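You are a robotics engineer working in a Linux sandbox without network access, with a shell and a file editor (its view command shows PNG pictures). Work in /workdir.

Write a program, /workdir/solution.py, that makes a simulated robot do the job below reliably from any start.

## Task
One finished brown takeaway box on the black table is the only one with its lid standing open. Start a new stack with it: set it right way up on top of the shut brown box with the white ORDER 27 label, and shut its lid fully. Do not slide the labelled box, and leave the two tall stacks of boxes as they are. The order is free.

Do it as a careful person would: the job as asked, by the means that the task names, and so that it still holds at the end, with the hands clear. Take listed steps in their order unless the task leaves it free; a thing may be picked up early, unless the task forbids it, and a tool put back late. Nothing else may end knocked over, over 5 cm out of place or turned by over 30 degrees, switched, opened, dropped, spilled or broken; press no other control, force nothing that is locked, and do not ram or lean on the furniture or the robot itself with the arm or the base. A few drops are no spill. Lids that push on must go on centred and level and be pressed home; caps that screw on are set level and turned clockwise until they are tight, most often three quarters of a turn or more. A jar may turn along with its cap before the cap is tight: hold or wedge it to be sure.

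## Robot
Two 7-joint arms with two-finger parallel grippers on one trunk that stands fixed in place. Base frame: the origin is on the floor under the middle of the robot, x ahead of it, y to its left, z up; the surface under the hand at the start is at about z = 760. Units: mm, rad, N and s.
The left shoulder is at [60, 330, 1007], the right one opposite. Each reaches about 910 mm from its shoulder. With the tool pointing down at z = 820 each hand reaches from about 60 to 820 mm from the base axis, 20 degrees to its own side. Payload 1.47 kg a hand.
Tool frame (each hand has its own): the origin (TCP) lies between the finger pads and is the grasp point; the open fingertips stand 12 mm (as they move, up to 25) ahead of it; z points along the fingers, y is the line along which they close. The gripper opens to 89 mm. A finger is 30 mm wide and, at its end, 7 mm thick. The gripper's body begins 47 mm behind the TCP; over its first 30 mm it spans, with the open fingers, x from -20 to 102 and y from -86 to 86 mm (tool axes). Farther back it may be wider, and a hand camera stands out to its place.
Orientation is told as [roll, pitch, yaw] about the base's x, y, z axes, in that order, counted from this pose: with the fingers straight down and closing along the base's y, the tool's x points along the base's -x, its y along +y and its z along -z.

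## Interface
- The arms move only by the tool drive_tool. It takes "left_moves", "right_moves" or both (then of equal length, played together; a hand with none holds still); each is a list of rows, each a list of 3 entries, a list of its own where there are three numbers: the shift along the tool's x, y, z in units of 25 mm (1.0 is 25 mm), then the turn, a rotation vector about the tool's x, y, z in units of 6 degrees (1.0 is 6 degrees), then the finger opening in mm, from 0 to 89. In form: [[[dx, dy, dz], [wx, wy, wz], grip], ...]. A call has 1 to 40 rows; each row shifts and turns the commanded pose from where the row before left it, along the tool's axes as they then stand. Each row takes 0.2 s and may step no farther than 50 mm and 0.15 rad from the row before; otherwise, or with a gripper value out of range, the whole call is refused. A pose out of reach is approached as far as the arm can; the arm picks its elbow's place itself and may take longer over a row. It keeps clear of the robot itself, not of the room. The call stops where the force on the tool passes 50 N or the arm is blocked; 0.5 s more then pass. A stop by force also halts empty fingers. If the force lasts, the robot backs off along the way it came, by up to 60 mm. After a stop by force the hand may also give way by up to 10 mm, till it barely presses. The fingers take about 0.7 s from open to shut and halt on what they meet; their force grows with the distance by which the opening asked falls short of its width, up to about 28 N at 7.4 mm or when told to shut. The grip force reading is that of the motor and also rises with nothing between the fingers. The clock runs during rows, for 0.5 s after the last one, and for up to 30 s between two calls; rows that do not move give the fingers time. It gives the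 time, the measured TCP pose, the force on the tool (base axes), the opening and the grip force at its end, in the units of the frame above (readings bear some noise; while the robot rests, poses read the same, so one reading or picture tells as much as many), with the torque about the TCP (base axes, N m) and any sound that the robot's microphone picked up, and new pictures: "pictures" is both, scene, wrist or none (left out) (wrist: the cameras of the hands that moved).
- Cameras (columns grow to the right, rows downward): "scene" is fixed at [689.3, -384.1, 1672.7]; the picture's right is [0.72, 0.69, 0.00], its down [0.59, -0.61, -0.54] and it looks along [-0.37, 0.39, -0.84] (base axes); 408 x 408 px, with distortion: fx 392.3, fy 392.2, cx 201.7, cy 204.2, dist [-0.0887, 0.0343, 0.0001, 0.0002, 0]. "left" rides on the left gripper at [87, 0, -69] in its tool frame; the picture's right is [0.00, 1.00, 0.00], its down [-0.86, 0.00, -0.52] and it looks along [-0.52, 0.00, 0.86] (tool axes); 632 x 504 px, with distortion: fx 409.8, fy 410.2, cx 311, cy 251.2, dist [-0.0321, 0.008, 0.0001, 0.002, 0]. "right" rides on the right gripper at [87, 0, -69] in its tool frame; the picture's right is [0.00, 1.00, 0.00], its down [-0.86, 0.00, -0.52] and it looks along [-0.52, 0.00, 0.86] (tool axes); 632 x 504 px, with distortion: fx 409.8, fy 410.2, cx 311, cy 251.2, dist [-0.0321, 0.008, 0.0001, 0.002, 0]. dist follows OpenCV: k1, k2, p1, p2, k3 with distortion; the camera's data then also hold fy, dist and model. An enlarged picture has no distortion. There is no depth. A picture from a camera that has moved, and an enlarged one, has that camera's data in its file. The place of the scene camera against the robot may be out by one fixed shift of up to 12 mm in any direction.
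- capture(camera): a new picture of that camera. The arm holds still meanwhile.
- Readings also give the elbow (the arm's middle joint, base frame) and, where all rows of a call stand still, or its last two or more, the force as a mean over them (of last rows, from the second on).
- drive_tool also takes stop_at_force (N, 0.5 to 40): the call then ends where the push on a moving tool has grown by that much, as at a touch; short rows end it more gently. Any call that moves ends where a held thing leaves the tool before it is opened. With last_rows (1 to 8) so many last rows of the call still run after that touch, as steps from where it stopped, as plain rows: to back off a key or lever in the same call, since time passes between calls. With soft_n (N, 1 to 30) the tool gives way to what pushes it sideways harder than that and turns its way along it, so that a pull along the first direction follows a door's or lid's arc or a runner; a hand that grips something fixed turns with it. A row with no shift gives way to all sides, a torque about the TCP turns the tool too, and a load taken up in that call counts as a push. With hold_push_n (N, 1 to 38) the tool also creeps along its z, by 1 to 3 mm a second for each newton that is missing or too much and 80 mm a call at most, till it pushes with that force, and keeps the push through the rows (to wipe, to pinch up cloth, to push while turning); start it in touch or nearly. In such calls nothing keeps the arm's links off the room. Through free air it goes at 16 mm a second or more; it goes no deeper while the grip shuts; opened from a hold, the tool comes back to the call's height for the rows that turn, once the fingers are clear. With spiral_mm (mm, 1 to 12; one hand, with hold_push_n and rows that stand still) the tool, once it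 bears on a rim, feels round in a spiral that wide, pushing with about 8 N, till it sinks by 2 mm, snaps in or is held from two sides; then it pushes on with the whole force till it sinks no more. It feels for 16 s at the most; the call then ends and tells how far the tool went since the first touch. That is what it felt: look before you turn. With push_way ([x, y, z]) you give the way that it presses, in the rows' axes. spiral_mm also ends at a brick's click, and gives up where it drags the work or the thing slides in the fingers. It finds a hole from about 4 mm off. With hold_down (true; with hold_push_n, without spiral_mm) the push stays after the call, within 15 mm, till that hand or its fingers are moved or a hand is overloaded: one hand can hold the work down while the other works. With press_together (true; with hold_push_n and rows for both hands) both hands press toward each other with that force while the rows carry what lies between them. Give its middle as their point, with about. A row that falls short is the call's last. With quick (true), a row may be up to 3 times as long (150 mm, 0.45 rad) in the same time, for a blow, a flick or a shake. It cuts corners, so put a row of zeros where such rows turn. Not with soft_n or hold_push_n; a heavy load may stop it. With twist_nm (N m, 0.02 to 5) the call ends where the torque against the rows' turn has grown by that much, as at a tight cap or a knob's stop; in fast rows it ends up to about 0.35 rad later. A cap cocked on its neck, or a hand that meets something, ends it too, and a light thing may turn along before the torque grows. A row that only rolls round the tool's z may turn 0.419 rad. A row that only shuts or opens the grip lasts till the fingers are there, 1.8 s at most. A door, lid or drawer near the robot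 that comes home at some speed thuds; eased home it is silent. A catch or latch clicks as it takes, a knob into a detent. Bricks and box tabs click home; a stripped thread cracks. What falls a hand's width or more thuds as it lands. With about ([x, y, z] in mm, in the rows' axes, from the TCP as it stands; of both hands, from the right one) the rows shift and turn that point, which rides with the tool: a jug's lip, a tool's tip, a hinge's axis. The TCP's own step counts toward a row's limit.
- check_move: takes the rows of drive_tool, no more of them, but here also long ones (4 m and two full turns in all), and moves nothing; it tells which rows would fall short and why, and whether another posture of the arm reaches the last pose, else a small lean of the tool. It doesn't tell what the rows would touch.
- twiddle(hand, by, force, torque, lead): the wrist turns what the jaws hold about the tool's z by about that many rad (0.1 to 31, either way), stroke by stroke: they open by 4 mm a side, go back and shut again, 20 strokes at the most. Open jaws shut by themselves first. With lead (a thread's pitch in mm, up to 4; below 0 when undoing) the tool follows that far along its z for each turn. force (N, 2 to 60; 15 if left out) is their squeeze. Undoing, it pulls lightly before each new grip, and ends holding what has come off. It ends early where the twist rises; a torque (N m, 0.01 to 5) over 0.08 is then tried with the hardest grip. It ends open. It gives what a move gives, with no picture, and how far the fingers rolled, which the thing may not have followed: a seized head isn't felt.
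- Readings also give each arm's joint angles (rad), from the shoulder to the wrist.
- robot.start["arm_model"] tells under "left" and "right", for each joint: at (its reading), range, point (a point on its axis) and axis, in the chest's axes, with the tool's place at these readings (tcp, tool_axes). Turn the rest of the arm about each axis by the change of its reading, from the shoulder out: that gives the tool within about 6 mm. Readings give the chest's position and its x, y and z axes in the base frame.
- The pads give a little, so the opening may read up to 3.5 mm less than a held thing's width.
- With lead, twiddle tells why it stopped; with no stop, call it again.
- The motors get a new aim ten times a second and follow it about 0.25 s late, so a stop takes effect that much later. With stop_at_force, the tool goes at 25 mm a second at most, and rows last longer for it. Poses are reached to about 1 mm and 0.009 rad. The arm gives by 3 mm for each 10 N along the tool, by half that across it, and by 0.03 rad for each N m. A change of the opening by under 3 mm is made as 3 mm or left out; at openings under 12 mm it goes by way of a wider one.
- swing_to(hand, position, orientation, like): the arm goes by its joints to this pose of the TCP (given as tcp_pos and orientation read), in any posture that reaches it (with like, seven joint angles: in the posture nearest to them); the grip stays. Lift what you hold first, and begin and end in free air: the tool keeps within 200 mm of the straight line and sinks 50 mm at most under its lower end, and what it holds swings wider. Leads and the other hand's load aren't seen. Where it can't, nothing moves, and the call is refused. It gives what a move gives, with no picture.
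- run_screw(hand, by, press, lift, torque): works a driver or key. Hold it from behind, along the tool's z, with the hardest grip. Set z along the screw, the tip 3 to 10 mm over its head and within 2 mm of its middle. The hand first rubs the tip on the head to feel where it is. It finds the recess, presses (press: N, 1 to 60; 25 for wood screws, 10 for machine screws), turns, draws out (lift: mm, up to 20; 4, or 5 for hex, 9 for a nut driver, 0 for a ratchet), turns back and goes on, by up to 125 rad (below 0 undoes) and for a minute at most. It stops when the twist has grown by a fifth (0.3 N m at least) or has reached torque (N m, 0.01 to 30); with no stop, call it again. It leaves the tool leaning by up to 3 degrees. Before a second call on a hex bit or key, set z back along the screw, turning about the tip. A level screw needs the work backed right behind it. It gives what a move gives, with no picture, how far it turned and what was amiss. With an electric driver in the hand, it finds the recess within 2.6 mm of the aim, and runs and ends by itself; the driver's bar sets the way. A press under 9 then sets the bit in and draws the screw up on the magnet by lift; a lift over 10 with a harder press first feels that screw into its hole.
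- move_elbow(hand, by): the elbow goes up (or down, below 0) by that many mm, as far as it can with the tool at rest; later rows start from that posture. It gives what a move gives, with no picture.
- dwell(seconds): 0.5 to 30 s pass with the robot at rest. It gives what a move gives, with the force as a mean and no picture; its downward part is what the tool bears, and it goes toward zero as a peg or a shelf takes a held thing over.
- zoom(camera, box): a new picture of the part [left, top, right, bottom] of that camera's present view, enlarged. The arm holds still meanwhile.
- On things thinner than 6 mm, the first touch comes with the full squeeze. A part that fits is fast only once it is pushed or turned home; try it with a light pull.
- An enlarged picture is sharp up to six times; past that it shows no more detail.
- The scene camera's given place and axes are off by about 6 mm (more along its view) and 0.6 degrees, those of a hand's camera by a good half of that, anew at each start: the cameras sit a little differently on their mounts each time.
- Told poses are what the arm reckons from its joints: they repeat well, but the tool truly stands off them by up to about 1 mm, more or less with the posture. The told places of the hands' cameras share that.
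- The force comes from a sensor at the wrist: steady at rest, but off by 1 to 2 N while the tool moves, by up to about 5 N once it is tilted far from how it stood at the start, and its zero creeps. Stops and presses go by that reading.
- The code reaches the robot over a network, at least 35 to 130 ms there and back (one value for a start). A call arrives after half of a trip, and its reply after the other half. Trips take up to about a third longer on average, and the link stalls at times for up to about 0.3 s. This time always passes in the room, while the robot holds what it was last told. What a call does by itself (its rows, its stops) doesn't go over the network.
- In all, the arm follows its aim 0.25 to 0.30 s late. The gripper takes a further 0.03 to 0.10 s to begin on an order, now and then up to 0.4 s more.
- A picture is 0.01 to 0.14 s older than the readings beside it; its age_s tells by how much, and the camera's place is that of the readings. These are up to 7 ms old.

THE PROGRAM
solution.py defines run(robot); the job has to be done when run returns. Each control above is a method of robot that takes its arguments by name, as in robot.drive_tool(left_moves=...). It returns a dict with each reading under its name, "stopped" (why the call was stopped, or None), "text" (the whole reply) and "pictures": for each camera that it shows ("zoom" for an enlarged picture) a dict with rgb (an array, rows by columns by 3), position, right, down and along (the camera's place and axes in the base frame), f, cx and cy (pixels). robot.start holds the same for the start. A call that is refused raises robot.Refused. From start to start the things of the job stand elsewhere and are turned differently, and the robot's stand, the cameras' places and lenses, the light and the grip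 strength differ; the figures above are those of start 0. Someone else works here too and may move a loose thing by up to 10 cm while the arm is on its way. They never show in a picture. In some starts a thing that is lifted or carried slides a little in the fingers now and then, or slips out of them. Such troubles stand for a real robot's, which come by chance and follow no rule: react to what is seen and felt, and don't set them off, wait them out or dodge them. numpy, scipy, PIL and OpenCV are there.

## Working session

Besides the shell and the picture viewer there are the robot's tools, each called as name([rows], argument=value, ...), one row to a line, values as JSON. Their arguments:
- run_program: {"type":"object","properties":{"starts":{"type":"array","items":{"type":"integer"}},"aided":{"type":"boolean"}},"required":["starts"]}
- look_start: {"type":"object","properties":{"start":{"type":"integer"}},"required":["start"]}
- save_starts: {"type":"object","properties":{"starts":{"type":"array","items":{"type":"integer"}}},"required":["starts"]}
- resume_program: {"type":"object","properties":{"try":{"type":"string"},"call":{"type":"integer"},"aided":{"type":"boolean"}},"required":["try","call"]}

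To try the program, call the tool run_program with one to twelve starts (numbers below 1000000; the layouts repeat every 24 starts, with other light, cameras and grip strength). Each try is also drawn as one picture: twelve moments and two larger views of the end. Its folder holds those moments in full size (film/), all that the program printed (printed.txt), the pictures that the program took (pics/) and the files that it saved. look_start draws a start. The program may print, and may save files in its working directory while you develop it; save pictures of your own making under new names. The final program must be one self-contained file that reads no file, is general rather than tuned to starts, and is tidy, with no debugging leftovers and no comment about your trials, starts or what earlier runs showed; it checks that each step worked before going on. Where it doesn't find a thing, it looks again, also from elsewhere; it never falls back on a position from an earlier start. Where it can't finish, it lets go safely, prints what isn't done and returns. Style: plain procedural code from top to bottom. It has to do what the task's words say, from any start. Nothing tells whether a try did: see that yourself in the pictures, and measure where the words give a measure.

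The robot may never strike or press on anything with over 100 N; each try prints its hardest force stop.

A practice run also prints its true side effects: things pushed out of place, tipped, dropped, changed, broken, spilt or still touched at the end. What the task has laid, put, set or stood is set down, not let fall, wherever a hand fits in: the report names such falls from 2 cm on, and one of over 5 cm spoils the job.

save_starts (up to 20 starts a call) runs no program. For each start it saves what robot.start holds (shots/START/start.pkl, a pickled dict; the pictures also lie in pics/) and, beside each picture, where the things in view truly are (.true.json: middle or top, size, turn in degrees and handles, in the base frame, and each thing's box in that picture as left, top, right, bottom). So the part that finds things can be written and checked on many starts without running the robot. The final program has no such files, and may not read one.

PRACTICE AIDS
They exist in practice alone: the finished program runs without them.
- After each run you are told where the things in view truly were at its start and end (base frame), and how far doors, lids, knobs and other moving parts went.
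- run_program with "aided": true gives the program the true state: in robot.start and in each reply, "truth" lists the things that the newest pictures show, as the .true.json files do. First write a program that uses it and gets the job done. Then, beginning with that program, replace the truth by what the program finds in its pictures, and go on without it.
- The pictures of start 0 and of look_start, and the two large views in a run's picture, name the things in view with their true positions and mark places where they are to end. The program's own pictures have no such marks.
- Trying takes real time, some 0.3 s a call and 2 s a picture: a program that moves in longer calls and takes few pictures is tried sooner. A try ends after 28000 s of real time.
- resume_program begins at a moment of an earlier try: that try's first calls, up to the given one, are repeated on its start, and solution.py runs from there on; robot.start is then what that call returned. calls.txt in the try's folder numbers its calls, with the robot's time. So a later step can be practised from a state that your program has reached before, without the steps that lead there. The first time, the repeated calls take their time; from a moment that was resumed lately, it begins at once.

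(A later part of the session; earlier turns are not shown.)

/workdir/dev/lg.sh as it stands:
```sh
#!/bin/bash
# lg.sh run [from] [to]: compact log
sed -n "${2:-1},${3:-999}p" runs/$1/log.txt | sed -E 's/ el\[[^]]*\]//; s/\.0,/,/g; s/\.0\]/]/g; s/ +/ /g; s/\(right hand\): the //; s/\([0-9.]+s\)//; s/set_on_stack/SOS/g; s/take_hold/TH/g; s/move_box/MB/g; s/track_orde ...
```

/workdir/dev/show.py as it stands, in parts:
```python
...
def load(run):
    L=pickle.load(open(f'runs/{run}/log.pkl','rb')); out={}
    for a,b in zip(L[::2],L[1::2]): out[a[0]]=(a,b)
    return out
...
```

```bash
cd /workdir; sed -n 326,345p dev/main.py; bash dev/lg.sh 022_start137 | grep -v '^ #' | cut -c1-175 | head -120
```

```text
def search_order_box(views):
    guesses = likely_poses(card_grid(views), new_box(TABLE_Z * UP, 0, 0.0), 16, labelled=True)
    fits = [fit(guess, views, [], ON_A_LEVEL, WIDE) for guess in guesses]
    return best_of(box for box in fits if box["seen"] >= 50 and box["share"] >= 0.5
                   and any(shows_label(view, box) for view in views))


def can_rest(box, order):
    """Whether the box stands on the table or the stack without reaching into the labelled one."""
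    lowest = placed(box, FACES[0])[:, 2].min()
    points = (placed(box, INNER_POINTS, EDGE_ON_LID) - order["at"]) @ order["axes"]
    inside = np.all(np.abs(points - TOP_MIDDLE * [1, 1, 0]) < [105, 105, 52], axis=1)
    return min(abs(lowest - TABLE_Z), abs(lowest - STACK_Z)) < 30 and not inside.any()


def resting_shapes():
    """The ways in which the box can rest: level and open first, then leaning or shut."""
    level = [new_box(z * UP, 0, LID_OPEN) for z in (TABLE_Z, STACK_Z)]
    unusual = [new_box(z * UP, 0, lid) for z in (TABLE_Z, STACK_Z) for lid in (0.0, 45.0, 70.0)]
search_order_box<survey: [510.6 284.5 789. ] h-16.0 t0.0 l0.0 n147 s0.97  || T [570, -80, 789] 90.0 tilt 0 lid 98.0 ord [504. 286.]
SEARCH<survey: [566.7 -80.4 789. ] h90.2 t0.0 l98.0 n309 s0.99  || T [570, -80, 789] 90.0 tilt 0 lid 98.0 ord [504. 286.]
 ord True [510.6 284.6 789. ] h-16.1 t0.0 l0.0 n146 s0.97
refit<TH: [568.9 -80.8 789. ] h90.1 t0.0 l98.0 n307 s1.00  || T [570, -80, 789] 90.0 tilt 0 lid 98.0 ord [504. 286.]
refit<TH: [569.3 -79.7 789. ] h90.1 t0.0 l98.0 n204 s1.00  || T [570, -80, 789] 90.0 tilt 0 lid 98.0 ord [504. 286.]
refit<TH: [569.6 -79.9 789. ] h90.1 t0.0 l98.0 n163 s0.99  || T [570, -80, 789] 90.0 tilt 0 lid 98.0 ord [504. 286.]
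refit<TH: [569.9 -80.1 789. ] h90.1 t0.0 l98.0 n156 s0.99  || T [570, -80, 789] 90.0 tilt 0 lid 98.0 ord [504. 286.]
fit<SOS: [569.2 -78.7 788.9] h90.3 t0.2 l98.2 n148 s0.99  || T [569, -80, 789] 90.0 tilt 0 lid 98.0 ord [504. 286.]
fit<SOS: [568.9 -79.6 885.9] h90.3 t0.1 l98.0 n109 s0.98  || T [569, -80, 885] 90.0 tilt 0 lid 98.0 ord [504. 286.]
search_order_box<ord: None  || T [569, -80, 885] 90.0 tilt 0 lid 98.0 ord [504. 286.]
 ord False [510.6 284.6 789. ] h-16.1 t0.0 l0.0 n146 s0.97
=== DROP 275 15 12
 fell || T [511, -12, 818] 102.0 tilt 11 lid 85.1 ord [504. 286.] [[457, 66, 1041]]
SEARCH<survey: [508.9 -12.4 821.2] h102.1 t11.8 l86.8 n218 s0.99  || T [511, -12, 818] 102.0 tilt 11 lid 85.5 ord [504. 286.]
 ord True [510.4 284.1 789. ] h-15.9 t0.0 l0.0 n97 s1.00
refit<TH: [508.5 -12.7 821.7] h102.1 t11.6 l85.8 n247 s0.99  || T [511, -12, 818] 102.0 tilt 11 lid 85.5 ord [504. 286.]
refit<TH: [508.6 -11.4 822.1] h102.0 t11.9 l85.9 n190 s1.00  || T [511, -12, 818] 102.0 tilt 11 lid 85.5 ord [504. 286.]
refit<TH: [509. -11.6 821.9] h102.1 t12.0 l86.0 n163 s1.00  || T [511, -12, 818] 102.0 tilt 11 lid 85.5 ord [504. 286.]
refit<TH: [509.1 -12.1 821.5] h102.1 t12.7 l86.6 n141 s1.00  || T [511, -12, 818] 102.0 tilt 11 lid 85.5 ord [504. 286.]
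fit<SOS: [509.1 -12.4 822.5] h101.9 t12.1 l86.8 n136 s1.00  || T [510, -12, 818] 102.0 tilt 12 lid 86.1 ord [504. 286.]
fit<SOS: [513.1 -7.6 885. ] h102.3 t1.0 l98.0 n105 s1.00  || T [513, -7, 881] 102.0 tilt 1 lid 98.0 ord [504. 286.]
search_order_box<ord: None  || T [513, -7, 881] 102.0 tilt 1 lid 98.0 ord [504. 286.]
 ord False [510.4 284.1 789. ] h-15.9 t0.0 l0.0 n97 s1.00
=== DROP 245 -10 -10
 fell || T [494, 28, 820] 81.0 tilt 14 lid 98.0 ord [504. 286.] [[505, 134, 1066]]
SEARCH<survey: [492.8 27.8 822.8] h80.9 t14.2 l97.6 n185 s0.98  || T [494, 28, 820] 81.0 tilt 14 lid 98.0 ord [504. 286.]
 ord True [512.5 284.7 789. ] h-15.9 t0.0 l0.0 n92 s0.94
refit<TH: [492.6 26.5 822.5] h80.8 t14.6 l98.4 n213 s1.00  || T [494, 28, 820] 81.0 tilt 14 lid 98.0 ord [504. 286.]
refit<TH: [493. 25.9 821. ] h81.0 t15.4 l99.4 n148 s0.99  || T [494, 28, 820] 81.0 tilt 14 lid 98.0 ord [504. 286.]
refit<TH: [493.3 25.5 820.3] h81.1 t15.7 l99.7 n130 s1.00  || T [494, 28, 820] 81.0 tilt 14 lid 98.0 ord [504. 286.]
refit<TH: [494. 24.6 818.7] h81.1 t16.0 l100.1 n117 s1.00  || T [494, 28, 820] 81.0 tilt 14 lid 98.0 ord [504. 286.]
fit<SOS: [491.9 25.1 820.2] h80.9 t15.5 l99.1 n94 s1.00  || T [492, 28, 821] 81.0 tilt 14 lid 97.0 ord [504. 286.]
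fit<SOS: [495.8 35.7 886.6] h81.4 t1.3 l98.0 n80 s0.99  || T [495, 37, 885] 81.0 tilt 1 lid 98.0 ord [504. 286.]
 ord True [513.4 284.2 789. ] h-15.9 t0.0 l0.0 n47 s0.92
=== DROP 210 10 8
 fell || T [511, 64, 828] 99.0 tilt 15 lid 98.0 ord [504. 286.] [[470, 165, 1072]]
SEARCH<survey: [509.9 62.8 830.9] h99.7 t15.3 l97.6 n170 s0.98  || T [511, 64, 828] 99.0 tilt 15 lid 98.0 ord [504. 286.]
 ord True [510.4 283.9 789. ] h-16.1 t0.0 l0.0 n92 s1.00
refit<TH: [509.4 62.2 830.4] h99.5 t15.2 l97.5 n219 s1.00  || T [511, 64, 828] 99.0 tilt 15 lid 98.0 ord [504. 286.]
refit<TH: [509.7 63.7 830.6] h99.6 t15.4 l97.7 n179 s1.00  || T [511, 64, 828] 99.0 tilt 15 lid 98.0 ord [504. 286.]
refit<TH: [510.3 63.6 830.5] h99.7 t15.5 l97.9 n141 s0.98  || T [511, 64, 828] 99.0 tilt 15 lid 98.0 ord [504. 286.]
refit<TH: [510.6 63.8 830.3] h99.8 t15.8 l98.0 n114 s1.00  || T [511, 64, 828] 99.0 tilt 15 lid 98.0 ord [504. 286.]
fit<SOS: [509.8 63.9 829.9] h99.7 t15.4 l97.8 n106 s1.00  || T [510, 64, 828] 100.0 tilt 15 lid 98.0 ord [504. 286.]
fit<SOS: [512.5 69.8 887.1] h99.6 t0.5 l98.0 n91 s1.00  || T [512, 70, 884] 100.0 tilt 0 lid 98.0 ord [504. 286.]
 ord True [513.8 283.6 789. ] h-16.5 t0.0 l0.0 n39 s0.97
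fit<SOS: [512.7 159.1 883.9] h78.0 t0.0 l98.0 n71 s0.97  || T [513, 159, 882] 78.0 tilt 0 lid 98.0 ord [504. 286.]
 ord True [515.1 283.9 789. ] h-15.9 t0.0 l0.0 n71 s0.99
=== DROP 150 0 -8
 fell || T [500, 122, 853] 82.0 tilt 0 lid 98.0 ord [505. 286.] [[523, 283, 1066]]
fit<SOS: [502. 149.5 864.2] h80.9 t1.6 l98.0 n60 s0.87  || T [501, 142, 853] 81.0 tilt 0 lid 98.0 ord [505. 286.]
 ord True [514.7 282.2 789. ] h-16.1 t0.0 l0.0 n94 s1.00
SEARCH<survey: [500.4 140.7 853. ] h80.8 t0.0 l98.0 n220 s1.00  || T [501, 142, 853] 81.0 tilt 0 lid 98.0 ord [504. 286.]
 ord True [512.5 282.7 789. ] h-16.0 t0.0 l0.0 n124 s1.00
refit<TH: [500.2 141.2 853. ] h80.8 t0.0 l98.0 n206 s1.00  || T [501, 142, 853] 81.0 tilt 0 lid 98.0 ord [504. 286.]
refit<TH: [501.7 141.7 853. ] h80.7 t0.0 l98.0 n90 s1.00  || T [501, 142, 853] 81.0 tilt 0 lid 98.0 ord [504. 286.]
refit<TH: [501.8 141.6 853. ] h80.8 t0.0 l98.0 n78 s1.00  || T [501, 142, 853] 81.0 tilt 0 lid 98.0 ord [504. 286.]
refit<TH: [500.5 142.1 853. ] h80.6 t0.0 l98.0 n74 s1.00  || T [501, 142, 853] 81.0 tilt 0 lid 98.0 ord [504. 286.]
fit<SOS: [501.2 141.6 853.9] h80.5 t0.1 l98.2 n72 s1.00  || T [501, 142, 854] 81.0 tilt 0 lid 98.0 ord [505. 286.]
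fit<SOS: [501.2 141.8 884.6] h80.5 t0.0 l98.0 n65 s0.98  || T [501, 142, 884] 81.0 tilt 0 lid 98.0 ord [504. 286.]
 ord True [513.9 284.4 789. ] h-15.8 t0.0 l0.0 n65 s1.00
fit<SOS: [502.2 162.1 885.1] h78.8 t0.4 l98.0 n87 s1.00  || T [502, 162, 884] 79.0 tilt 0 lid 98.0 ord [504. 286.]
 ord True [513.6 283.9 789. ] h-16.0 t0.0 l0.0 n92 s0.97
=== DROP 50 0 5
 fell || T [511, 175, 885] 86.0 tilt 1 lid 98.0 ord [504. 286.] [[525, 336, 1100]]
fit<SOS: [511.4 175.4 885.6] h85.4 t1.1 l98.0 n59 s1.00  || T [511, 175, 885] 86.0 tilt 1 lid 98.0 ord [504. 286.]
 ord True [512.9 282.2 789. ] h-15.8 t0.0 l0.0 n90 s0.98
fit<SOS: [511.5 175.6 885.5] h85.5 t1.1 l98.0 n58 s1.00  || T [511, 175, 885] 86.0 tilt 1 lid 98.0 ord [504. 286.]
 ord True [512.9 282.3 789. ] h-15.9 t0.0 l0.0 n91 s0.98
fit<SOS: [511.4 175.5 885.2] h85.5 t1.1 l98.0 n58 s1.00  || T [511, 175, 885] 86.0 tilt 1 lid 98.0 ord [504. 286.]
 ord True [512.7 282.2 789. ] h-15.9 t0.0 l0.0 n91 s0.98
fit<SOS: [511.4 175.6 885.1] h85.5 t1.2 l98.0 n58 s1.00  || T [511, 175, 885] 86.0 tilt 1 lid 98.0 ord [504. 286.]
 ord True [512.6 282.2 789. ] h-15.9 t0.0 l0.0 n91 s0.98
fit<SOS: [511.4 175.6 885.4] h85.5 t1.1 l98.0 n57 s1.00  || T [511, 175, 885] 86.0 tilt 1 lid 98.0 ord [504. 286.]
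 ord True [512.8 282.4 789. ] h-15.8 t0.0 l0.0 n91 s0.98
fit<SOS: [511.4 175.4 885.3] h85.4 t1.1 l98.0 n59 s0.98  || T [511, 175, 885] 86.0 tilt 1 lid 98.0 ord [504. 286.]
 ord True [512.7 282.1 789. ] h-15.8 t0.0 l0.0 n91 s0.98
fit<SOS: [511.4 175.4 885.6] h85.4 t1.1 l98.0 n59 s1.00  || T [511, 175, 885] 86.0 tilt 1 lid 98.0 ord [504. 286.]
 ord True [512.7 281.8 789. ] h-15.8 t0.0 l0.0 n91 s0.98
fit<SOS: [511.4 175.5 885.3] h85.5 t1.2 l98.0 n59 s1.00  || T [511, 175, 885] 86.0 tilt 1 lid 98.0 ord [504. 286.]
 ord True [512.7 282.1 789. ] h-15.9 t0.0 l0.0 n91 s0.98
fit<SOS: [511.4 175.5 885.2] h85.5 t1.1 l98.0 n59 s1.00  || T [511, 175, 885] 86.0 tilt 1 lid 98.0 ord [504. 286.]
 ord True [512.7 282.3 789. ] h-15.9 t0.0 l0.0 n91 s0.98
fit<SOS: [511.4 175.4 885.4] h85.5 t1.1 l98.0 n57 s1.00  || T [511, 175, 885] 86.0 tilt 1 lid 98.0 ord [504. 286.]
 ord True [512.7 282.2 789. ] h-15.8 t0.0 l0.0 n91 s0.98
fit<SOS: [511.4 175.4 885.1] h85.5 t1.1 l98.0 n59 s1.00  || T [511, 175, 885] 86.0 tilt 1 lid 98.0 ord [504. 286.]
 ord True [512.5 282.2 789. ] h-15.9 t0.0 l0.0 n91 s0.98
fit<SOS: [511.5 175.7 885.3] h85.5 t1.1 l98.0 n59 s1.00  || T [511, 175, 885] 86.0 tilt 1 lid 98.0 ord [504. 286.]
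 ord True [512.7 282.6 789. ] h-15.9 t0.0 l0.0 n92 s0.98
fit<SOS: [511.4 175.6 885.2] h85.5 t1.1 l98.0 n58 s1.00  || T [511, 175, 885] 86.0 tilt 1 lid 98.0 ord [504. 286.]
 ord True [512.6 282.4 789. ] h-15.8 t0.0 l0.0 n91 s0.98
fit<SOS: [511.4 175.6 885.2] h85.5 t1.1 l98.0 n58 s1.00  || T [511, 175, 885] 86.0 tilt 1 lid 98.0 ord [504. 286.]
 ord True [512.7 282.4 789. ] h-15.9 t0.0 l0.0 n91 s0.98
SEARCH<survey: [509.2 175.3 853. ] h85.4 t0.0 l98.0 n236 s1.00  || T [512, 176, 853] 85.0 tilt 0 lid 98.0 ord [504. 286.]
 ord True [510.2 282.5 789. ] h-16.2 t0.0 l0.0 n111 s1.00
refit<TH: [511. 175.3 853. ] h85.4 t0.0 l98.0 n213 s1.00  || T [512, 176, 853] 85.0 tilt 0 lid 98.0 ord [504. 286.]
refit<TH: [511.8 175.8 853. ] h85.4 t0.0 l98.0 n102 s1.00  || T [512, 176, 853] 85.0 tilt 0 lid 98.0 ord [504. 286.]
refit<TH: [512.3 175.9 853. ] h85.4 t0.0 l98.0 n78 s1.00  || T [512, 176, 853] 85.0 tilt 0 lid 98.0 ord [504. 286.]
refit<TH: [511.2 176.3 853. ] h85.3 t0.0 l98.0 n71 s1.00  || T [512, 176, 853] 85.0 tilt 0 lid 98.0 ord [504. 286.]
fit<SOS: [511.9 175. 854.3] h85.5 t0.2 l98.5 n70 s0.99  || T [512, 176, 853] 86.0 tilt 0 lid 98.0 ord [504. 286.]
fit<SOS: [512.4 175.3 885.2] h85.5 t0.3 l98.0 n60 s1.00  || T [512, 176, 884] 85.0 tilt 0 lid 98.0 ord [504. 286.]
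 ord True [513.6 283.9 789. ] h-15.9 t0.0 l0.0 n66 s1.00
fit<SOS: [512.2 175.2 885.3] h85.5 t0.6 l98.0 n59 s1.00  || T [512, 176, 884] 85.0 tilt 0 lid 98.0 ord [504. 286.]
 ord True [512.9 281.8 789. ] h-15.7 t0.0 l0.0 n90 s0.98
fit<SOS: [512.2 175.3 885.3] h85.5 t0.6 l98.0 n60 s1.00  || T [512, 176, 884] 85.0 tilt 0 lid 98.0 ord [504. 286.]
 ord True [512.9 281.7 789. ] h-15.8 t0.0 l0.0 n91 s0.98
fit<SOS: [512.2 175.4 885.2] h85.5 t0.7 l98.0 n61 s0.98  || T [512, 176, 884] 85.0 tilt 0 lid 98.0 ord [504. 286.]
 ord True [512.8 281.6 789. ] h-15.8 t0.0 l0.0 n91 s0.98
fit<SOS: [512.2 175.4 885.2] h85.5 t0.6 l98.0 n62 s0.98  || T [512, 176, 884] 85.0 tilt 0 lid 98.0 ord [504. 286.]
 ord True [512.8 281.5 789. ] h-15.8 t0.0 l0.0 n91 s0.98
fit<SOS: [512.2 175.3 885.4] h85.5 t0.6 l98.0 n63 s1.00  || T [512, 176, 884] 85.0 tilt 0 lid 98.0 ord [504. 286.]
 ord True [512.9 281.5 789. ] h-15.8 t0.0 l0.0 n91 s0.98
fit<SOS: [512.2 175.4 884.9] h85.5 t0.6 l98.0 n61 s1.00  || T [512, 176, 884] 85.0 tilt 0 lid 98.0 ord [504. 286.]
 ord True [512.7 281.6 789. ] h-15.8 t0.0 l0.0 n91 s0.98
fit<SOS: [512.2 175.4 885. ] h85.5 t0.6 l98.0 n62 s1.00  || T [512, 176, 884] 85.0 tilt 0 lid 98.0 ord [504. 286.]
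 ord True [512.7 281.6 789. ] h-15.8 t0.0 l0.0 n91 s0.98
fit<SOS: [512.2 175.4 884.6] h85.5 t0.7 l98.0 n62 s0.98  || T [512, 176, 884] 85.0 tilt 0 lid 98.0 ord [504. 286.]
 ord True [512.5 281.5 789. ] h-15.8 t0.0 l0.0 n91 s0.98
fit<SOS: [512.2 175.4 885.1] h85.5 t0.6 l98.0 n61 s1.00  || T [512, 176, 884] 85.0 tilt 0 lid 98.0 ord [504. 286.]
 ord True [512.9 281.6 789. ] h-15.8 t0.0 l0.0 n92 s0.99
fit<SOS: [512.2 175.3 885.1] h85.5 t0.7 l98.0 n60 s1.00  || T [512, 176, 884] 85.0 tilt 0 lid 98.0 ord [504. 286.]
```

```bash
cd /workdir; grep -n 'DROP' runs/022_start137/log.txt; n=$(grep -n 'DROP 50' runs/022_start137/log.txt | cut -d: -f1); bash dev/lg.sh 022_start137 $((n-14)) $((n+22)); echo; sed -n "$((n+5)),$((n+12))p" runs/022_start137/log.txt | cut -c1-330
```

```text
22:=== DROP 275 15 12
51:=== DROP 245 -10 -10
79:=== DROP 210 10 8
111:=== DROP 150 0 -8
148:=== DROP 50 0 5
 #146 r TH<MB t168 [405. 210. 864.] w60.0 F[0, -0.2, -0.1] 
refit<TH: [500.5 142.1 853. ] h80.6 t0.0 l98.0 n74 s1.00  || T [501, 142, 853] 81.0 tilt 0 lid 98.0 ord [504. 286.]
 #149 r set_fingers<TH t170 [405. 210. 865.] w2.1 F[0, 0.7, -0.1] 
fit<SOS: [501.2 141.6 853.9] h80.5 t0.1 l98.2 n72 s1.00  || T [501, 142, 854] 81.0 tilt 0 lid 98.0 ord [505. 286.]
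 #152 r carry<carry t172 [406. 210. 890.] w2.1 F[0.6, -0.1, -1.7] 
 #153 r carry<carry t173 [405. 210. 896.] w2.1 F[0.1, -0.2, -0.8] 
fit<SOS: [501.2 141.8 884.6] h80.5 t0.0 l98.0 n65 s0.98  || T [501, 142, 884] 81.0 tilt 0 lid 98.0 ord [504. 286.]
 ord True [513.9 284.4 789. ] h-15.8 t0.0 l0.0 n65 s1.00
 #156 l SOS<MB t174 [ 338. 357. 1171.] w88.8 F[0, 0, 0.1] 
 #157 r carry<carry t176 [408. 234. 897.] w2.1 F[-0.2, 0, -1.2] 
fit<SOS: [502.2 162.1 885.1] h78.8 t0.4 l98.0 n87 s1.00  || T [502, 162, 884] 79.0 tilt 0 lid 98.0 ord [504. 286.]
 ord True [513.6 283.9 789. ] h-16.0 t0.0 l0.0 n92 s0.97
 #160 l SOS<MB t177 [ 342. 427. 1171.] w88.8 F[0.2, -0.7, 0.1] 
 #161 r carry<carry t180 [410. 236. 898.] w2.1 F[-0.1, -0.1, -1.1] 
=== DROP 50 0 5
 #162 r carry<SOS t180 [410. 236. 897.] w2.1 F[0, -0.3, -1.3] 
 #163 r set_fingers<carry t182 [410. 236. 897.] w2.1 F[-0.1, -0.3, -1.1] 
 fell || T [511, 175, 885] 86.0 tilt 1 lid 98.0 ord [504. 286.] [[525, 336, 1100]]
 #164 r carry<carry t183 [410. 236. 897.] w2.1 F[-0.1, -0.1, -1.2] 
fit<SOS: [511.4 175.4 885.6] h85.4 t1.1 l98.0 n59 s1.00  || T [511, 175, 885] 86.0 tilt 1 lid 98.0 ord [504. 286.]
 ord True [512.9 282.2 789. ] h-15.8 t0.0 l0.0 n90 s0.98
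 #167 l SOS<MB t184 [ 340. 426. 1171.] w88.8 F[0.4, 0.3, -0.2] 
 #168 r carry<carry t185 [410. 236. 897.] w2.1 F[0, -0.2, -1.2] 
fit<SOS: [511.5 175.6 885.5] h85.5 t1.1 l98.0 n58 s1.00  || T [511, 175, 885] 86.0 tilt 1 lid 98.0 ord [504. 286.]
 ord True [512.9 282.3 789. ] h-15.9 t0.0 l0.0 n91 s0.98
 #171 l SOS<MB t186 [ 340. 426. 1171.] w88.8 F[0.6, 0, -0.2] 
 #172 r carry<carry t187 [410. 236. 897.] w2.1 F[0.1, -0.1, -1.1] 
fit<SOS: [511.4 175.5 885.2] h85.5 t1.1 l98.0 n58 s1.00  || T [511, 175, 885] 86.0 tilt 1 lid 98.0 ord [504. 286.]
 ord True [512.7 282.2 789. ] h-15.9 t0.0 l0.0 n91 s0.98
 #175 l SOS<MB t188 [ 341. 426. 1171.] w88.8 F[0.4, 0.1, 0.3] 
 #176 r carry<carry t189 [410. 236. 897.] w2.1 F[0.1, 0, -1.2] 
fit<SOS: [511.4 175.6 885.1] h85.5 t1.2 l98.0 n58 s1.00  || T [511, 175, 885] 86.0 tilt 1 lid 98.0 ord [504. 286.]
 ord True [512.6 282.2 789. ] h-15.9 t0.0 l0.0 n91 s0.98
 #179 l SOS<MB t190 [ 341. 426. 1171.] w88.8 F[0.2, -0.1, 0.3] 
 #180 r carry<carry t191 [410. 236. 897.] w2.1 F[0, -0.1, -1] 
fit<SOS: [511.4 175.6 885.4] h85.5 t1.1 l98.0 n57 s1.00  || T [511, 175, 885] 86.0 tilt 1 lid 98.0 ord [504. 286.]
 ord True [512.8 282.4 789. ] h-15.8 t0.0 l0.0 n91 s0.98

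fit<set_on_stack: [511.4 175.4 885.6] h85.4 t1.1 l98.0 n59 s1.00 (0.0s) || T [511.0, 175.0, 885.0] 86.0 tilt 1 lid 98.0 ord [504. 286.]
  ord True [512.9 282.2 789. ] h-15.8 t0.0 l0.0 n90 s0.98
 #167 l set_on_stack<move_box t184 [ 340.  426. 1171.] w88.8 F[0.4, 0.3, -0.2] el[ -40.  511. 1221.]  
 #168 r carry<carry t185 [410. 236. 897.] w2.1 F[0.0, -0.2, -1.2] el[ 349. -301. 1071.]  
fit<set_on_stack: [511.5 175.6 885.5] h85.5 t1.1 l98.0 n58 s1.00 (0.0s) || T [511.0, 175.0, 885.0] 86.0 tilt 1 lid 98.0 ord [504. 286.]
  ord True [512.9 282.3 789. ] h-15.9 t0.0 l0.0 n91 s0.98
 #171 l set_on_stack<move_box t186 [ 340.  426. 1171.] w88.8 F[0.6, 0.0, -0.2] el[ -43.  510. 1220.]  
 #172 r carry<carry t187 [410. 236. 897.] w2.1 F[0.1, -0.1, -1.1] el[ 349. -301. 1071.]  
```

```bash
cd /workdir; grep -n 'DROP' runs/022_start146/log.txt; n=$(grep -n 'DROP' runs/022_start146/log.txt | tail -1 | cut -d: -f1); bash dev/lg.sh 022_start146 $((n-6)) $((n+50))
```

```text
22:=== DROP 275 15 12
55:=== DROP 245 -10 -10
92:=== DROP 210 10 8
120:=== DROP 150 0 -8
153:=== DROP 50 0 5
 #161 r carry<carry t172 [417. 184. 890.] w2.0 F[-0.3, -0.6, -1] 
 #162 r carry<carry t173 [417. 184. 896.] w2.0 F[-0.5, -0.2, -0.9] 
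fit<SOS: [518.7 124.4 885.4] h85.3 t0.7 l98.0 n64 s0.98  || T [520, 128, 885] 85.0 tilt 0 lid 98.0 ord [524. 259.]
 ord True [520.8 253. 789. ] h85.7 t0.0 l0.0 n73 s0.99
 #165 l SOS<MB t174 [ 354. 389. 1172.] w88.7 F[0.2, -1, -0.2] 
 #166 r carry<carry t176 [414. 222. 897.] w2.0 F[-0.5, -0.2, -1] 
=== DROP 50 0 5
 #167 r carry<SOS t177 [414. 234. 897.] w2.0 F[-0.6, -0.4, -0.6] 
 #168 r set_fingers<carry t178 [414. 234. 896.] w2.0 F[-0.4, -0.3, -0.5] 
 fell || T [525, 195, 883] 95.0 tilt 1 lid 98.0 ord [524. 259.] [[513, 356, 1097]]
 #169 r carry<carry t179 [414. 234. 896.] w2.0 F[-0.4, -0.2, -1] 
fit<SOS: [524.5 191.5 884.4] h95.1 t0.4 l98.0 n80 s0.98  || T [525, 195, 883] 95.0 tilt 1 lid 98.0 ord [524. 259.]
 ord True [520.5 254.5 789. ] h85.8 t0.0 l0.0 n65 s0.98
 #172 l SOS<MB t180 [ 354. 391. 1172.] w88.7 F[0.2, -0.4, -0.4] 
 #173 r carry<carry t181 [414. 233. 896.] w2.0 F[-0.4, -0.3, -0.7] 
fit<SOS: [524.4 191.9 884.7] h95.2 t0.5 l98.0 n76 s0.97  || T [525, 195, 883] 95.0 tilt 1 lid 98.0 ord [524. 259.]
 ord True [520.6 254.5 789. ] h85.9 t0.0 l0.0 n64 s0.98
 #176 l SOS<MB t182 [ 354. 391. 1172.] w88.7 F[0, -0.7, -0.5] 
 #177 r carry<carry t183 [414. 233. 896.] w2.0 F[-0.4, -0.4, -0.7] 
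fit<SOS: [524.4 191.9 885. ] h95.2 t0.4 l98.0 n78 s0.99  || T [525, 195, 883] 95.0 tilt 1 lid 98.0 ord [524. 259.]
 ord True [520.6 254.8 789. ] h85.8 t0.0 l0.0 n66 s0.97
 #180 l SOS<MB t184 [ 354. 390. 1170.] w88.7 F[-0.1, -0.7, -0.1] 
 #181 r carry<carry t185 [414. 234. 896.] w2.0 F[-0.3, -0.2, -0.7] 
fit<SOS: [524.4 191.8 885. ] h95.1 t0.5 l98.0 n78 s0.97  || T [525, 195, 883] 95.0 tilt 1 lid 98.0 ord [524. 259.]
 ord True [520.8 254.6 789. ] h85.8 t0.0 l0.0 n66 s0.99
 #184 l SOS<MB t186 [ 354. 392. 1172.] w88.7 F[0.3, -0.7, -0.4] 
 #185 r carry<carry t187 [414. 233. 896.] w2.0 F[-0.4, -0.4, -0.6] 
fit<SOS: [524.4 191.9 884.6] h95.1 t0.5 l98.0 n76 s0.97  || T [525, 195, 883] 95.0 tilt 1 lid 98.0 ord [524. 259.]
 ord True [520.7 254.8 789. ] h85.9 t0.0 l0.0 n67 s1.00
 #188 l SOS<MB t188 [ 354. 390. 1171.] w88.7 F[-0.3, -0.6, -0.5] 
 #189 r carry<carry t189 [414. 234. 896.] w2.0 F[-0.5, -0.2, -0.7] 
fit<SOS: [524.4 191.7 884.9] h95.1 t0.5 l98.0 n79 s0.99  || T [525, 195, 883] 95.0 tilt 1 lid 98.0 ord [524. 259.]
 ord True [520.6 254.1 789. ] h85.8 t0.0 l0.0 n66 s0.97
 #192 l SOS<MB t190 [ 354. 390. 1171.] w88.7 F[-0.1, -0.6, -0.6] 
 #193 r carry<carry t190 [414. 234. 896.] w2.0 F[-0.4, -0.1, -0.6] 
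fit<SOS: [524.4 191.7 884.7] h95.1 t0.5 l98.0 n79 s0.99  || T [525, 195, 883] 95.0 tilt 1 lid 98.0 ord [524. 259.]
 ord True [520.6 254.1 789. ] h85.8 t0.0 l0.0 n66 s0.97
 #196 l SOS<MB t192 [ 354. 391. 1172.] w88.7 F[0, -0.6, -0.6] 
 #197 r carry<carry t192 [414. 234. 896.] w2.0 F[-0.6, -0.3, -0.6] 
fit<SOS: [524.5 191.5 884.4] h95.1 t0.4 l98.0 n76 s0.97  || T [525, 195, 883] 95.0 tilt 1 lid 98.0 ord [524. 259.]
 ord True [520.6 254.9 789. ] h86.0 t0.0 l0.0 n66 s0.99
 #200 l SOS<MB t194 [ 354. 390. 1171.] w88.7 F[0.2, -0.6, -0.2] 
 #201 r carry<carry t194 [414. 234. 896.] w2.0 F[-0.5, -0.3, -0.7] 
fit<SOS: [524.4 191.7 885. ] h95.1 t0.5 l98.0 n79 s0.99  || T [525, 195, 883] 95.0 tilt 1 lid 98.0 ord [524. 259.]
 ord True [520.8 254.4 789. ] h85.9 t0.0 l0.0 n65 s1.00
 #204 l SOS<MB t195 [ 354. 391. 1171.] w88.7 F[-0.1, -0.7, -0.2] 
 #205 r carry<carry t196 [414. 234. 896.] w2.0 F[-0.3, -0.2, -0.7] 
fit<SOS: [524.4 191.8 885.3] h95.1 t0.4 l98.0 n78 s0.99  || T [525, 195, 883] 95.0 tilt 1 lid 98.0 ord [524. 259.]
 ord True [520.7 254.6 789. ] h85.9 t0.0 l0.0 n66 s0.99
 #208 l SOS<MB t197 [ 353. 392. 1171.] w88.7 F[0, -0.6, -0.2] 
 #209 r carry<carry t198 [414. 233. 896.] w2.0 F[-0.2, -0.2, -0.8] 
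fit<SOS: [524.4 191.9 884.9] h95.2 t0.5 l98.0 n77 s0.99  || T [525, 195, 883] 95.0 tilt 1 lid 98.0 ord [524. 259.]
 ord True [520.6 254.5 789. ] h86.0 t0.0 l0.0 n66 s0.96
 #212 l SOS<MB t199 [ 354. 390. 1171.] w88.7 F[0.3, -0.6, -0.5] 
 #213 r carry<carry t200 [414. 233. 896.] w2.0 F[-0.5, -0.2, -0.5] 
fit<SOS: [524.4 191.7 885.4] h95.1 t0.4 l98.0 n78 s0.97  || T [525, 195, 883] 95.0 tilt 1 lid 98.0 ord [524. 259.]
 ord True [520.7 254.6 789. ] h85.9 t0.0 l0.0 n66 s1.00
```

```bash
cd /workdir; ls runs/022_start137; sed -n '155,170p' runs/022_start137/calls.txt | cut -c1-400; python - <<'E'
import pickle,numpy as np
np.set_printoptions(suppress=True,precision=2,linewidth=200)
for r,rng in (('022_start137',(140,170)),('022_start146',(150,176)),('022_start144',(130,200))):
    L=pickle.load(open(f'runs/{r}/log.pkl','rb'))
    print(r)
    for n,c,p,rd,T in L:
        if rng[0]<=n<=rng[1] and c=='right':
            print(n,np.array(rd['right_tcp_pos']),np.array(rd['right_joint angles']),rd['right_elbow'],np.array(rd['left_tcp_pos']))
    if r=='022_start137':
        for n,c,p,rd,T in L:
            if n in (166,170): print(rd['text'])
E
```

```text
calls.txt
film
film.png
log.pkl
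log.txt
pics
printed.txt
solution.py
155 170.4 s capture
156 171.7 s drive_tool
157 172.6 s drive_tool
158 172.7 s capture
159 172.8 s capture
160 174.1 s drive_tool
161 175.7 s drive_tool
162 175.8 s capture
163 176.0 s capture
164 177.1 s drive_tool
165 179.6 s drive_tool
166 180.5 s drive_tool
167 181.6 s drive_tool
168 181.7 s capture
169 182.6 s drive_tool
170 182.7 s capture
022_start137
142 [390.6 131.  953.7] [ 2.7  -1.29 -1.39  2.06 -1.36  1.09  0.26] [333.9, -403.1, 1098.1] [ 334.3  284.5 1171.1]
145 [400.7 170.8 909.3] [ 2.83 -1.31 -1.52  1.96 -1.45  1.    0.29] [345.1, -365.0, 1086.0] [ 334.4  284.5 1171.1]
148 [404.9 210.2 864.5] [ 2.98 -1.36 -1.63  1.84 -1.54  0.96  0.31] [351.8, -325.0, 1065.0] [ 334.3  284.5 1171.1]
151 [405.2 210.3 865. ] [ 2.98 -1.36 -1.63  1.83 -1.53  0.96  0.31] [352.0, -323.9, 1064.9] [ 334.3  284.5 1171.1]
155 [405.2 210.3 895.9] [ 2.98 -1.32 -1.58  1.83 -1.48  0.99  0.29] [349.0, -325.1, 1077.9] [ 334.3  284.5 1171.1]
159 [408.3 233.8 896.6] [ 3.06 -1.33 -1.59  1.74 -1.5   1.01  0.33] [347.9, -302.0, 1076.0] [ 338.3  356.8 1171.3]
166 [409.9 235.6 897.3] [ 3.06 -1.35 -1.59  1.71 -1.43  1.    0.15] [348.9, -301.1, 1070.8] [ 342.3  426.6 1171.3]
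170 [409.9 235.6 897.3] [ 3.06 -1.35 -1.59  1.71 -1.43  1.    0.16] [348.9, -301.1, 1070.8] [ 340.5  425.6 1171.3]
t: 182.6
left_tcp_pos: [342.3, 426.6, 1171.3]
left_orientation: [-0.41, 0.115, 0.255]
left_ft_force: [0.4, -0.4, -0.2]
left_moment: [0.06, 0.03, -0.02]
left_width: 88.8
left_gripper_force: 0.1
left_joint angles: [0.883, -0.878, -0.82, 1.861, -0.192, 1.848, -2.679]
left_elbow: [-39.0, 511.0, 1222.1]
right_tcp_pos: [409.9, 235.6, 897.3]
right_orientation: [-0.002, 0.531, -1.651]
right_ft_force: [-0.1, -0.1, -1.2]
right_moment: [0.03, 0.08, 0.01]
right_width: 2.1
right_gripper_force: 23.6
right_joint angles: [3.06, -1.349, -1.587, 1.712, -1.429, 1.0, 0.155]
right_elbow: [348.9, -301.1, 1070.8]
right hand out of reach, approached as far as the arm can: row 1 (row 1: joint 1 at its end (1 is at the shoulder); short by 10.0 mm and 0.017 rad)
right joints allow a turn about the tool's z of: [2.793, -3.142]
chest position: [0.0, -0.1, 1007.0]
chest axes: [[1.0, 0.0, 0.0], [0.0, 1.0, 0.0], [0.0, 0.0, 1.0]]
t: 184.7
left_tcp_pos: [340.5, 425.6, 1171.3]
left_orientation: [-0.41, 0.115, 0.255]
left_ft_force: [0.0, 0.2, -0.1]
left_moment: [-0.01, -0.01, 0.0]
left_width: 88.8
left_gripper_force: 0.2
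left_joint angles: [0.88, -0.881, -0.815, 1.866, -0.192, 1.848, -2.676]
left_elbow: [-40.1, 510.9, 1221.0]
right_tcp_pos: [409.9, 235.6, 897.3]
right_orientation: [-0.002, 0.531, -1.651]
right_ft_force: [0.0, -0.2, -1.2]
right_moment: [0.04, 0.09, 0.02]
right_width: 2.1
right_gripper_force: 23.9
right_joint angles: [3.06, -1.349, -1.587, 1.712, -1.429, 1.0, 0.157]
right_elbow: [348.9, -301.1, 1070.8]
right hand out of reach, approached as far as the arm can: row 1 (row 1: joint 1 at its end (1 is at the shoulder); short by 10.0 mm and 0.017 rad)
right joints allow a turn about the tool's z of: [2.793, -3.142]
chest position: [0.0, -0.1, 1007.0]
chest axes: [[1.0, 0.0, 0.0], [0.0, 1.0, 0.0], [0.0, 0.0, 1.0]]
022_start146
151 [410.6 105.9 953.3] [ 2.57 -0.78 -1.6   2.11 -0.76  0.66 -0.18] [260.9, -397.9, 1215.2] [ 351.9  270.  1171.6]
154 [414.3 143.7 908.6] [ 2.8  -0.8  -1.81  2.04 -0.83  0.57 -0.13] [283.1, -355.8, 1203.0] [ 352.   270.  1171.5]
157 [417.3 183.9 864.5] [ 3.02 -0.87 -2.    1.93 -0.92  0.49 -0.05] [302.0, -312.1, 1180.0] [ 352.   270.  1171.5]
160 [417.4 183.7 864.7] [ 3.02 -0.87 -2.    1.93 -0.92  0.49 -0.05] [302.0, -312.1, 1180.0] [ 352.   270.  1171.5]
164 [417.2 184.5 896.5] [ 2.98 -0.84 -1.92  1.92 -0.87  0.56 -0.07] [295.0, -319.3, 1190.0] [ 352.   270.  1171.5]
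171 [414.3 233.5 896.4] [ 3.06 -1.32 -1.62  1.66 -1.26  0.96 -0.11] [347.9, -300.1, 1076.0] [ 353.7  389.2 1171.7]
175 [414.3 233.4 896.4] [ 3.06 -1.32 -1.62  1.66 -1.26  0.96 -0.11] [347.9, -300.1, 1076.0] [ 353.9  390.5 1171.4]
022_start144
132 [ 341.  -104.3 1084.2] [ 1.17 -0.85 -0.69  2.49  0.22  0.99 -1.21] [15.0, -521.9, 1230.0] [ 269.8  152.6 1171.4]
135 [335.1 -64.2 907.2] [ 1.51 -0.68 -1.06  2.81  0.37  0.4  -1.55] [96.0, -497.1, 1250.0] [ 270.2  153.3 1171.3]
138 [329.5 -12.1 875.2] [ 1.95 -0.62 -1.3   2.77  0.5   0.15 -1.61] [166.0, -459.7, 1253.1] [ 270.2  153.3 1171.4]
141 [325.2  37.8 843.5] [ 2.4  -0.67 -1.6   2.68  0.53 -0.04 -1.63] [231.1, -415.8, 1235.0] [ 270.3  153.2 1171.4]
144 [325.   37.9 843.4] [ 2.4  -0.67 -1.6   2.68  0.53 -0.04 -1.63] [231.1, -415.8, 1235.0] [ 270.2  153.2 1171.4]
148 [325.7  49.1 895.9] [ 2.04 -0.24 -1.17  2.51  0.45  0.41 -1.24] [125.0, -352.2, 1297.0] [ 270.3  153.2 1171.3]
155 [339.9 179.1 895.9] [ 2.    0.43 -1.05  2.08  1.17  0.65 -1.37] [41.1, -178.0, 1262.1] [ 277.4  265.8 1171.9]
164 [ 335.8   45.5 1098. ] [ 1.54 -0.45 -0.62  2.19  0.05  0.89 -0.65] [88.0, -420.1, 1288.8] [ 280.9  327.9 1171.8]
168 [ 334.1   37.1 1128.6] [ 1.52 -0.47 -0.59  2.13  0.04  0.98 -0.63] [84.1, -425.9, 1288.1] [ 276.6  245.5 1171.9]
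171 [335.1  77.3 954.2] [ 1.71 -0.21 -0.79  2.41  0.34  0.48 -0.91] [99.7, -348.9, 1301.0] [ 276.7  245.5 1171.9]
174 [336.4 118.6 908.9] [ 1.81  0.08 -0.84  2.3   0.81  0.46 -1.23] [84.1, -263.8, 1295.9] [ 276.8  245.5 1171.9]
177 [338.7 158.2 864.2] [ 1.77  0.35 -0.78  2.16  1.15  0.52 -1.43] [69.9, -191.0, 1270.0] [ 276.7  245.4 1171.9]
180 [338.6 158.1 864.2] [ 1.77  0.34 -0.78  2.16  1.15  0.51 -1.43] [69.9, -191.0, 1270.0] [ 276.7  245.4 1171.9]
184 [338.  158.6 896.2] [ 1.81  0.26 -0.83  2.17  1.    0.52 -1.31] [71.0, -214.0, 1281.1] [ 276.7  245.4 1171.9]
193 [ 337.    23.5 1097.3] [ 1.36 -0.46 -0.5   2.23  0.13  0.92 -0.75] [65.0, -423.0, 1290.0] [ 280.9  316.1 1171.3]
197 [ 333.8   41.4 1128.5] [ 1.36 -0.42 -0.47  2.12  0.14  0.98 -0.7 ] [66.8, -410.0, 1294.0] [ 275.   251.  1170.8]
200 [335.1  80.7 954.1] [ 1.53 -0.17 -0.61  2.39  0.45  0.49 -0.99] [89.9, -337.1, 1303.0] [ 275.   251.  1170.8]
```

```bash
cd /workdir; python - <<'E'
import pickle,numpy as np,glob
s=pickle.load(open(glob.glob('shots/0/start.pkl')[0],'rb'))
import json
print(json.dumps(s['arm_model']['right'],default=str)[:2500])
E
ls dev
```

```text
{"at": [1.32662, -0.54018, -0.51243, 1.66661, -0.27367, 1.94238, -2.36667], "range": [[-3.05433, 3.05433], [-2.02458, 2.05949], [-3.05433, 3.05433], [-0.05236, 3.15905], [-3.05433, 3.05433], [-1.65806, 3.10669], [-3.05433, 3.05433]], "point": [[60.0, -330.0, 0.0], [60.0, -330.0, 0.0], [23.6, -476.2, 251.3], [58.0, -444.4, 274.8], [281.2, -255.1, 469.0], [281.2, -255.1, 469.0], [335.5, -201.8, 372.1]], "axis": [[0.0, 0.0, 1.0], [-0.9704, 0.2417, 0.0], [-0.1243, -0.499, 0.8576], [-0.7441, 0.6187, 0.2522], [0.6653, 0.6517, 0.3642], [-0.6999, 0.7142, 0.0005], [0.0005, 0.0012, -1.0]], "slides": [false, false, false, false, false, false, false], "tcp":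 [335.6, -201.7, 222.3], "tool_axes": [[-1.0, -0.0003, -0.0005], [-0.0003, 1.0, 0.0012], [0.0005, 0.0012, -1.0]]}
P.pkl
base.py
calib.py
draw.py
drops.py
dump.py
e1.py
e2.py
e3.py
e4.py
e5.py
ed.py
geo.py
lg.sh
m0.png
m1.png
m2.png
m3.png
main.py
mk.sh
model0.py
mont.py
ov.py
show.py
sm.py
stat.py
summ.py
t1.py
t2.py
t3.py
t4.py
t5.py
t6.py
t7.py
v.png
wrap.py
```

```bash
cd /workdir; python - <<'E'
import pickle,numpy as np,glob
np.set_printoptions(suppress=True,precision=2,linewidth=200)
for r in sorted(glob.glob('runs/017*')+glob.glob('runs/021*')+glob.glob('runs/016*')+glob.glob('runs/022*')):
    L=pickle.load(open(f'{r}/log.pkl','rb'))
    H=[rd for n,c,p,rd,T in L if c=='right' and rd['right_width']<5]
    A=np.array([rd['right_joint angles'] for n,c,p,rd,T in L if c=='right'])
    B=np.array([rd['left_joint angles'] for n,c,p,rd,T in L if c=='right'])
    print(r[5:].ljust(13),np.round(H[0]['right_tcp_pos']),np.array(H[0]['right_joint angles'][:3]),'->',np.round(H[-1]['right_tcp_pos']),np.array(H[-1]['right_joint angles']),'max j1 %.2f'%A[:,0].max(),'L',B[:,0].min(),B[:,0].max(),B[:,6].min())
E
```

```text
016_start0    [366. -81. 800.] [ 1.84  0.08 -1.26] -> [347. 291. 895.] [ 1.5   0.58 -0.48  1.68  0.88  0.6  -1.06] max j1 2.11 L 0.246 0.693 -2.779
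016_start10   [463. -30. 799.] [ 0.91  0.33 -0.39] -> [448. 347. 898.] [ 1.05  0.9  -0.09  1.08  0.5   0.76 -0.84] max j1 1.11 L 0.824 2.044 -2.815
017_start1    [ 465. -129.  800.] [ 1.09  0.29 -0.8 ] -> [444. 236. 896.] [ 1.35  0.62 -0.56  1.62  0.98  0.75 -1.29] max j1 1.54 L 0.204 0.632 -2.869
017_start11   [414. -81. 801.] [ 1.29  0.18 -0.8 ] -> [395. 284. 899.] [ 1.44  0.65 -0.53  1.56  0.91  0.71 -1.11] max j1 1.62 L 0.513 0.909 -2.684
017_start13   [470. -62. 800.] [ 1.08  0.44 -0.72] -> [394. 337. 900.] [ 1.44  0.8  -0.56  1.35  0.98  0.76 -1.06] max j1 1.66 L 0.689 1.082 -2.7
017_start14   [362. -82. 801.] [ 1.53  0.01 -0.94] -> [344. 282. 902.] [ 1.5   0.53 -0.48  1.75  0.96  0.57 -1.17] max j1 1.61 L 0.426 0.824 -2.611
017_start16   [416. -32. 800.] [ 1.04  0.22 -0.44] -> [396. 333. 898.] [ 1.29  0.76 -0.33  1.35  0.74  0.71 -0.96] max j1 1.40 L 0.691 1.281 -2.658
017_start3    [464. -76. 801.] [ 0.98  0.29 -0.56] -> [444. 289. 896.] [ 1.35  0.78 -0.57  1.39  0.98  0.82 -1.18] max j1 1.51 L 0.438 1.04 -2.805
017_start4    [ 413. -137.  800.] [ 1.36  0.14 -1.02] -> [396. 228. 896.] [ 1.51  0.52 -0.62  1.79  0.99  0.67 -1.25] max j1 1.62 L 0.162 0.576 -2.787
017_start5    [383.  18. 800.] [ 1.1   0.21 -0.26] -> [392. 331. 897.] [ 1.26  0.74 -0.29  1.37  0.7   0.69 -0.95] max j1 1.31 L 0.916 1.635 -2.604
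017_start6    [464. -82. 800.] [ 1.08  0.31 -0.68] -> [446. 283. 897.] [ 1.32  0.74 -0.53  1.42  0.93  0.79 -1.16] max j1 1.46 L 0.396 0.963 -2.827
017_start7    [315. -35. 800.] [ 2.09 -0.01 -1.15] -> [343. 283. 899.] [ 1.51  0.53 -0.48  1.76  1.02  0.55 -1.22] max j1 2.09 L 0.538 0.869 -2.559
017_start8    [ 449. -116.  800.] [ 1.18  0.24 -0.82] -> [445. 292. 896.] [ 1.34  0.78 -0.56  1.37  0.96  0.82 -1.15] max j1 1.56 L 0.394 0.993 -2.838
017_start9    [413. -30. 800.] [ 1.19  0.23 -0.59] -> [391. 335. 895.] [ 1.35  0.77 -0.42  1.35  0.83  0.73 -1.01] max j1 1.56 L 0.698 1.272 -2.681
021_start108  [ 548. -173.  800.] [ 0.96  0.69 -0.97] -> [493. 236. 900.] [ 1.29  0.88 -0.81  1.29  1.23  1.18 -1.59] max j1 1.58 L 0.065 0.677 -3.072
021_start114  [ 367. -127.  800.] [ 1.38 -0.07 -0.94] -> [346. 239. 894.] [ 1.42  0.42 -0.39  1.89  0.81  0.52 -1.1 ] max j1 1.46 L 0.415 0.852 -2.531
021_start128  [424. -49. 800.] [ 1.08  0.19 -0.46] -> [444. 286. 897.] [ 1.23  0.72 -0.39  1.42  0.85  0.74 -1.14] max j1 1.28 L 0.483 1.126 -2.759
021_start132  [ 513. -179.  800.] [ 0.98  0.46 -0.88] -> [492. 236. 894.] [ 1.21  0.83 -0.64  1.29  1.07  1.1  -1.54] max j1 1.31 L 0.035 0.435 -3.074
021_start136  [414. -28. 801.] [ 1.22  0.24 -0.61] -> [393. 338. 896.] [ 1.38  0.8  -0.48  1.32  0.87  0.76 -1.  ] max j1 1.57 L 0.583 0.974 -2.765
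021_start137  [464. -29. 800.] [ 0.93  0.33 -0.41] -> [421. 361. 896.] [ 1.32  0.89 -0.4   1.18  0.64  0.67 -0.56] max j1 1.64 L 0.869 2.609 -3.061
021_start144  [363. -80. 800.] [ 1.52  0.03 -0.93] -> [346. 286. 895.] [ 1.52  0.57 -0.5   1.7   0.89  0.6  -1.07] max j1 1.64 L 0.279 0.675 -2.747
021_start146  [409. -32. 801.] [ 1.11  0.2  -0.5 ] -> [420. 301. 896.] [ 1.31  0.7  -0.41  1.46  0.83  0.67 -1.03] max j1 1.43 L 0.562 1.031 -2.719
021_start19   [ 464. -129.  801.] [ 1.13  0.3  -0.84] -> [443. 237. 899.] [ 1.4   0.63 -0.61  1.62  1.04  0.77 -1.32] max j1 1.54 L 0.216 0.628 -2.862
021_start21   [ 463. -126.  800.] [ 1.14  0.3  -0.84] -> [444. 238. 895.] [ 1.41  0.65 -0.64  1.6   1.03  0.8  -1.3 ] max j1 1.58 L 0.215 0.634 -2.861
021_start22   [ 412. -130.  801.] [ 1.33  0.13 -0.97] -> [394. 236. 897.] [ 1.5   0.54 -0.61  1.76  0.98  0.69 -1.25] max j1 1.61 L 0.295 0.742 -2.719
021_start23   [ 465. -131.  800.] [ 1.1   0.3  -0.82] -> [445. 236. 896.] [ 1.34  0.62 -0.55  1.61  0.98  0.76 -1.28] max j1 1.43 L 0.188 0.6 -2.875
022_start108  [ 516. -179.  800.] [ 0.99  0.47 -0.9 ] -> [494. 240. 896.] [ 1.2   0.85 -0.65  1.25  1.08  1.12 -1.54] max j1 1.31 L 0.122 0.677 -3.072
022_start137  [463. -27. 800.] [ 0.94  0.33 -0.41] -> [431. 231. 896.] [ 3.06 -1.4  -1.55  1.67 -1.47  1.05  0.14] max j1 3.08 L 0.86 1.127 -2.681
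022_start144  [363. -80. 800.] [ 1.48  0.03 -0.89] -> [346. 290. 896.] [ 1.27  0.52 -0.18  1.72  0.65  0.49 -0.91] max j1 2.49 L 0.367 0.724 -2.707
022_start146  [409. -33. 800.] [ 1.11  0.21 -0.5 ] -> [393. 234. 896.] [ 3.06 -1.36 -1.57  1.72 -1.36  1.02 -0.01] max j1 3.06 L 0.768 0.946 -2.716
```

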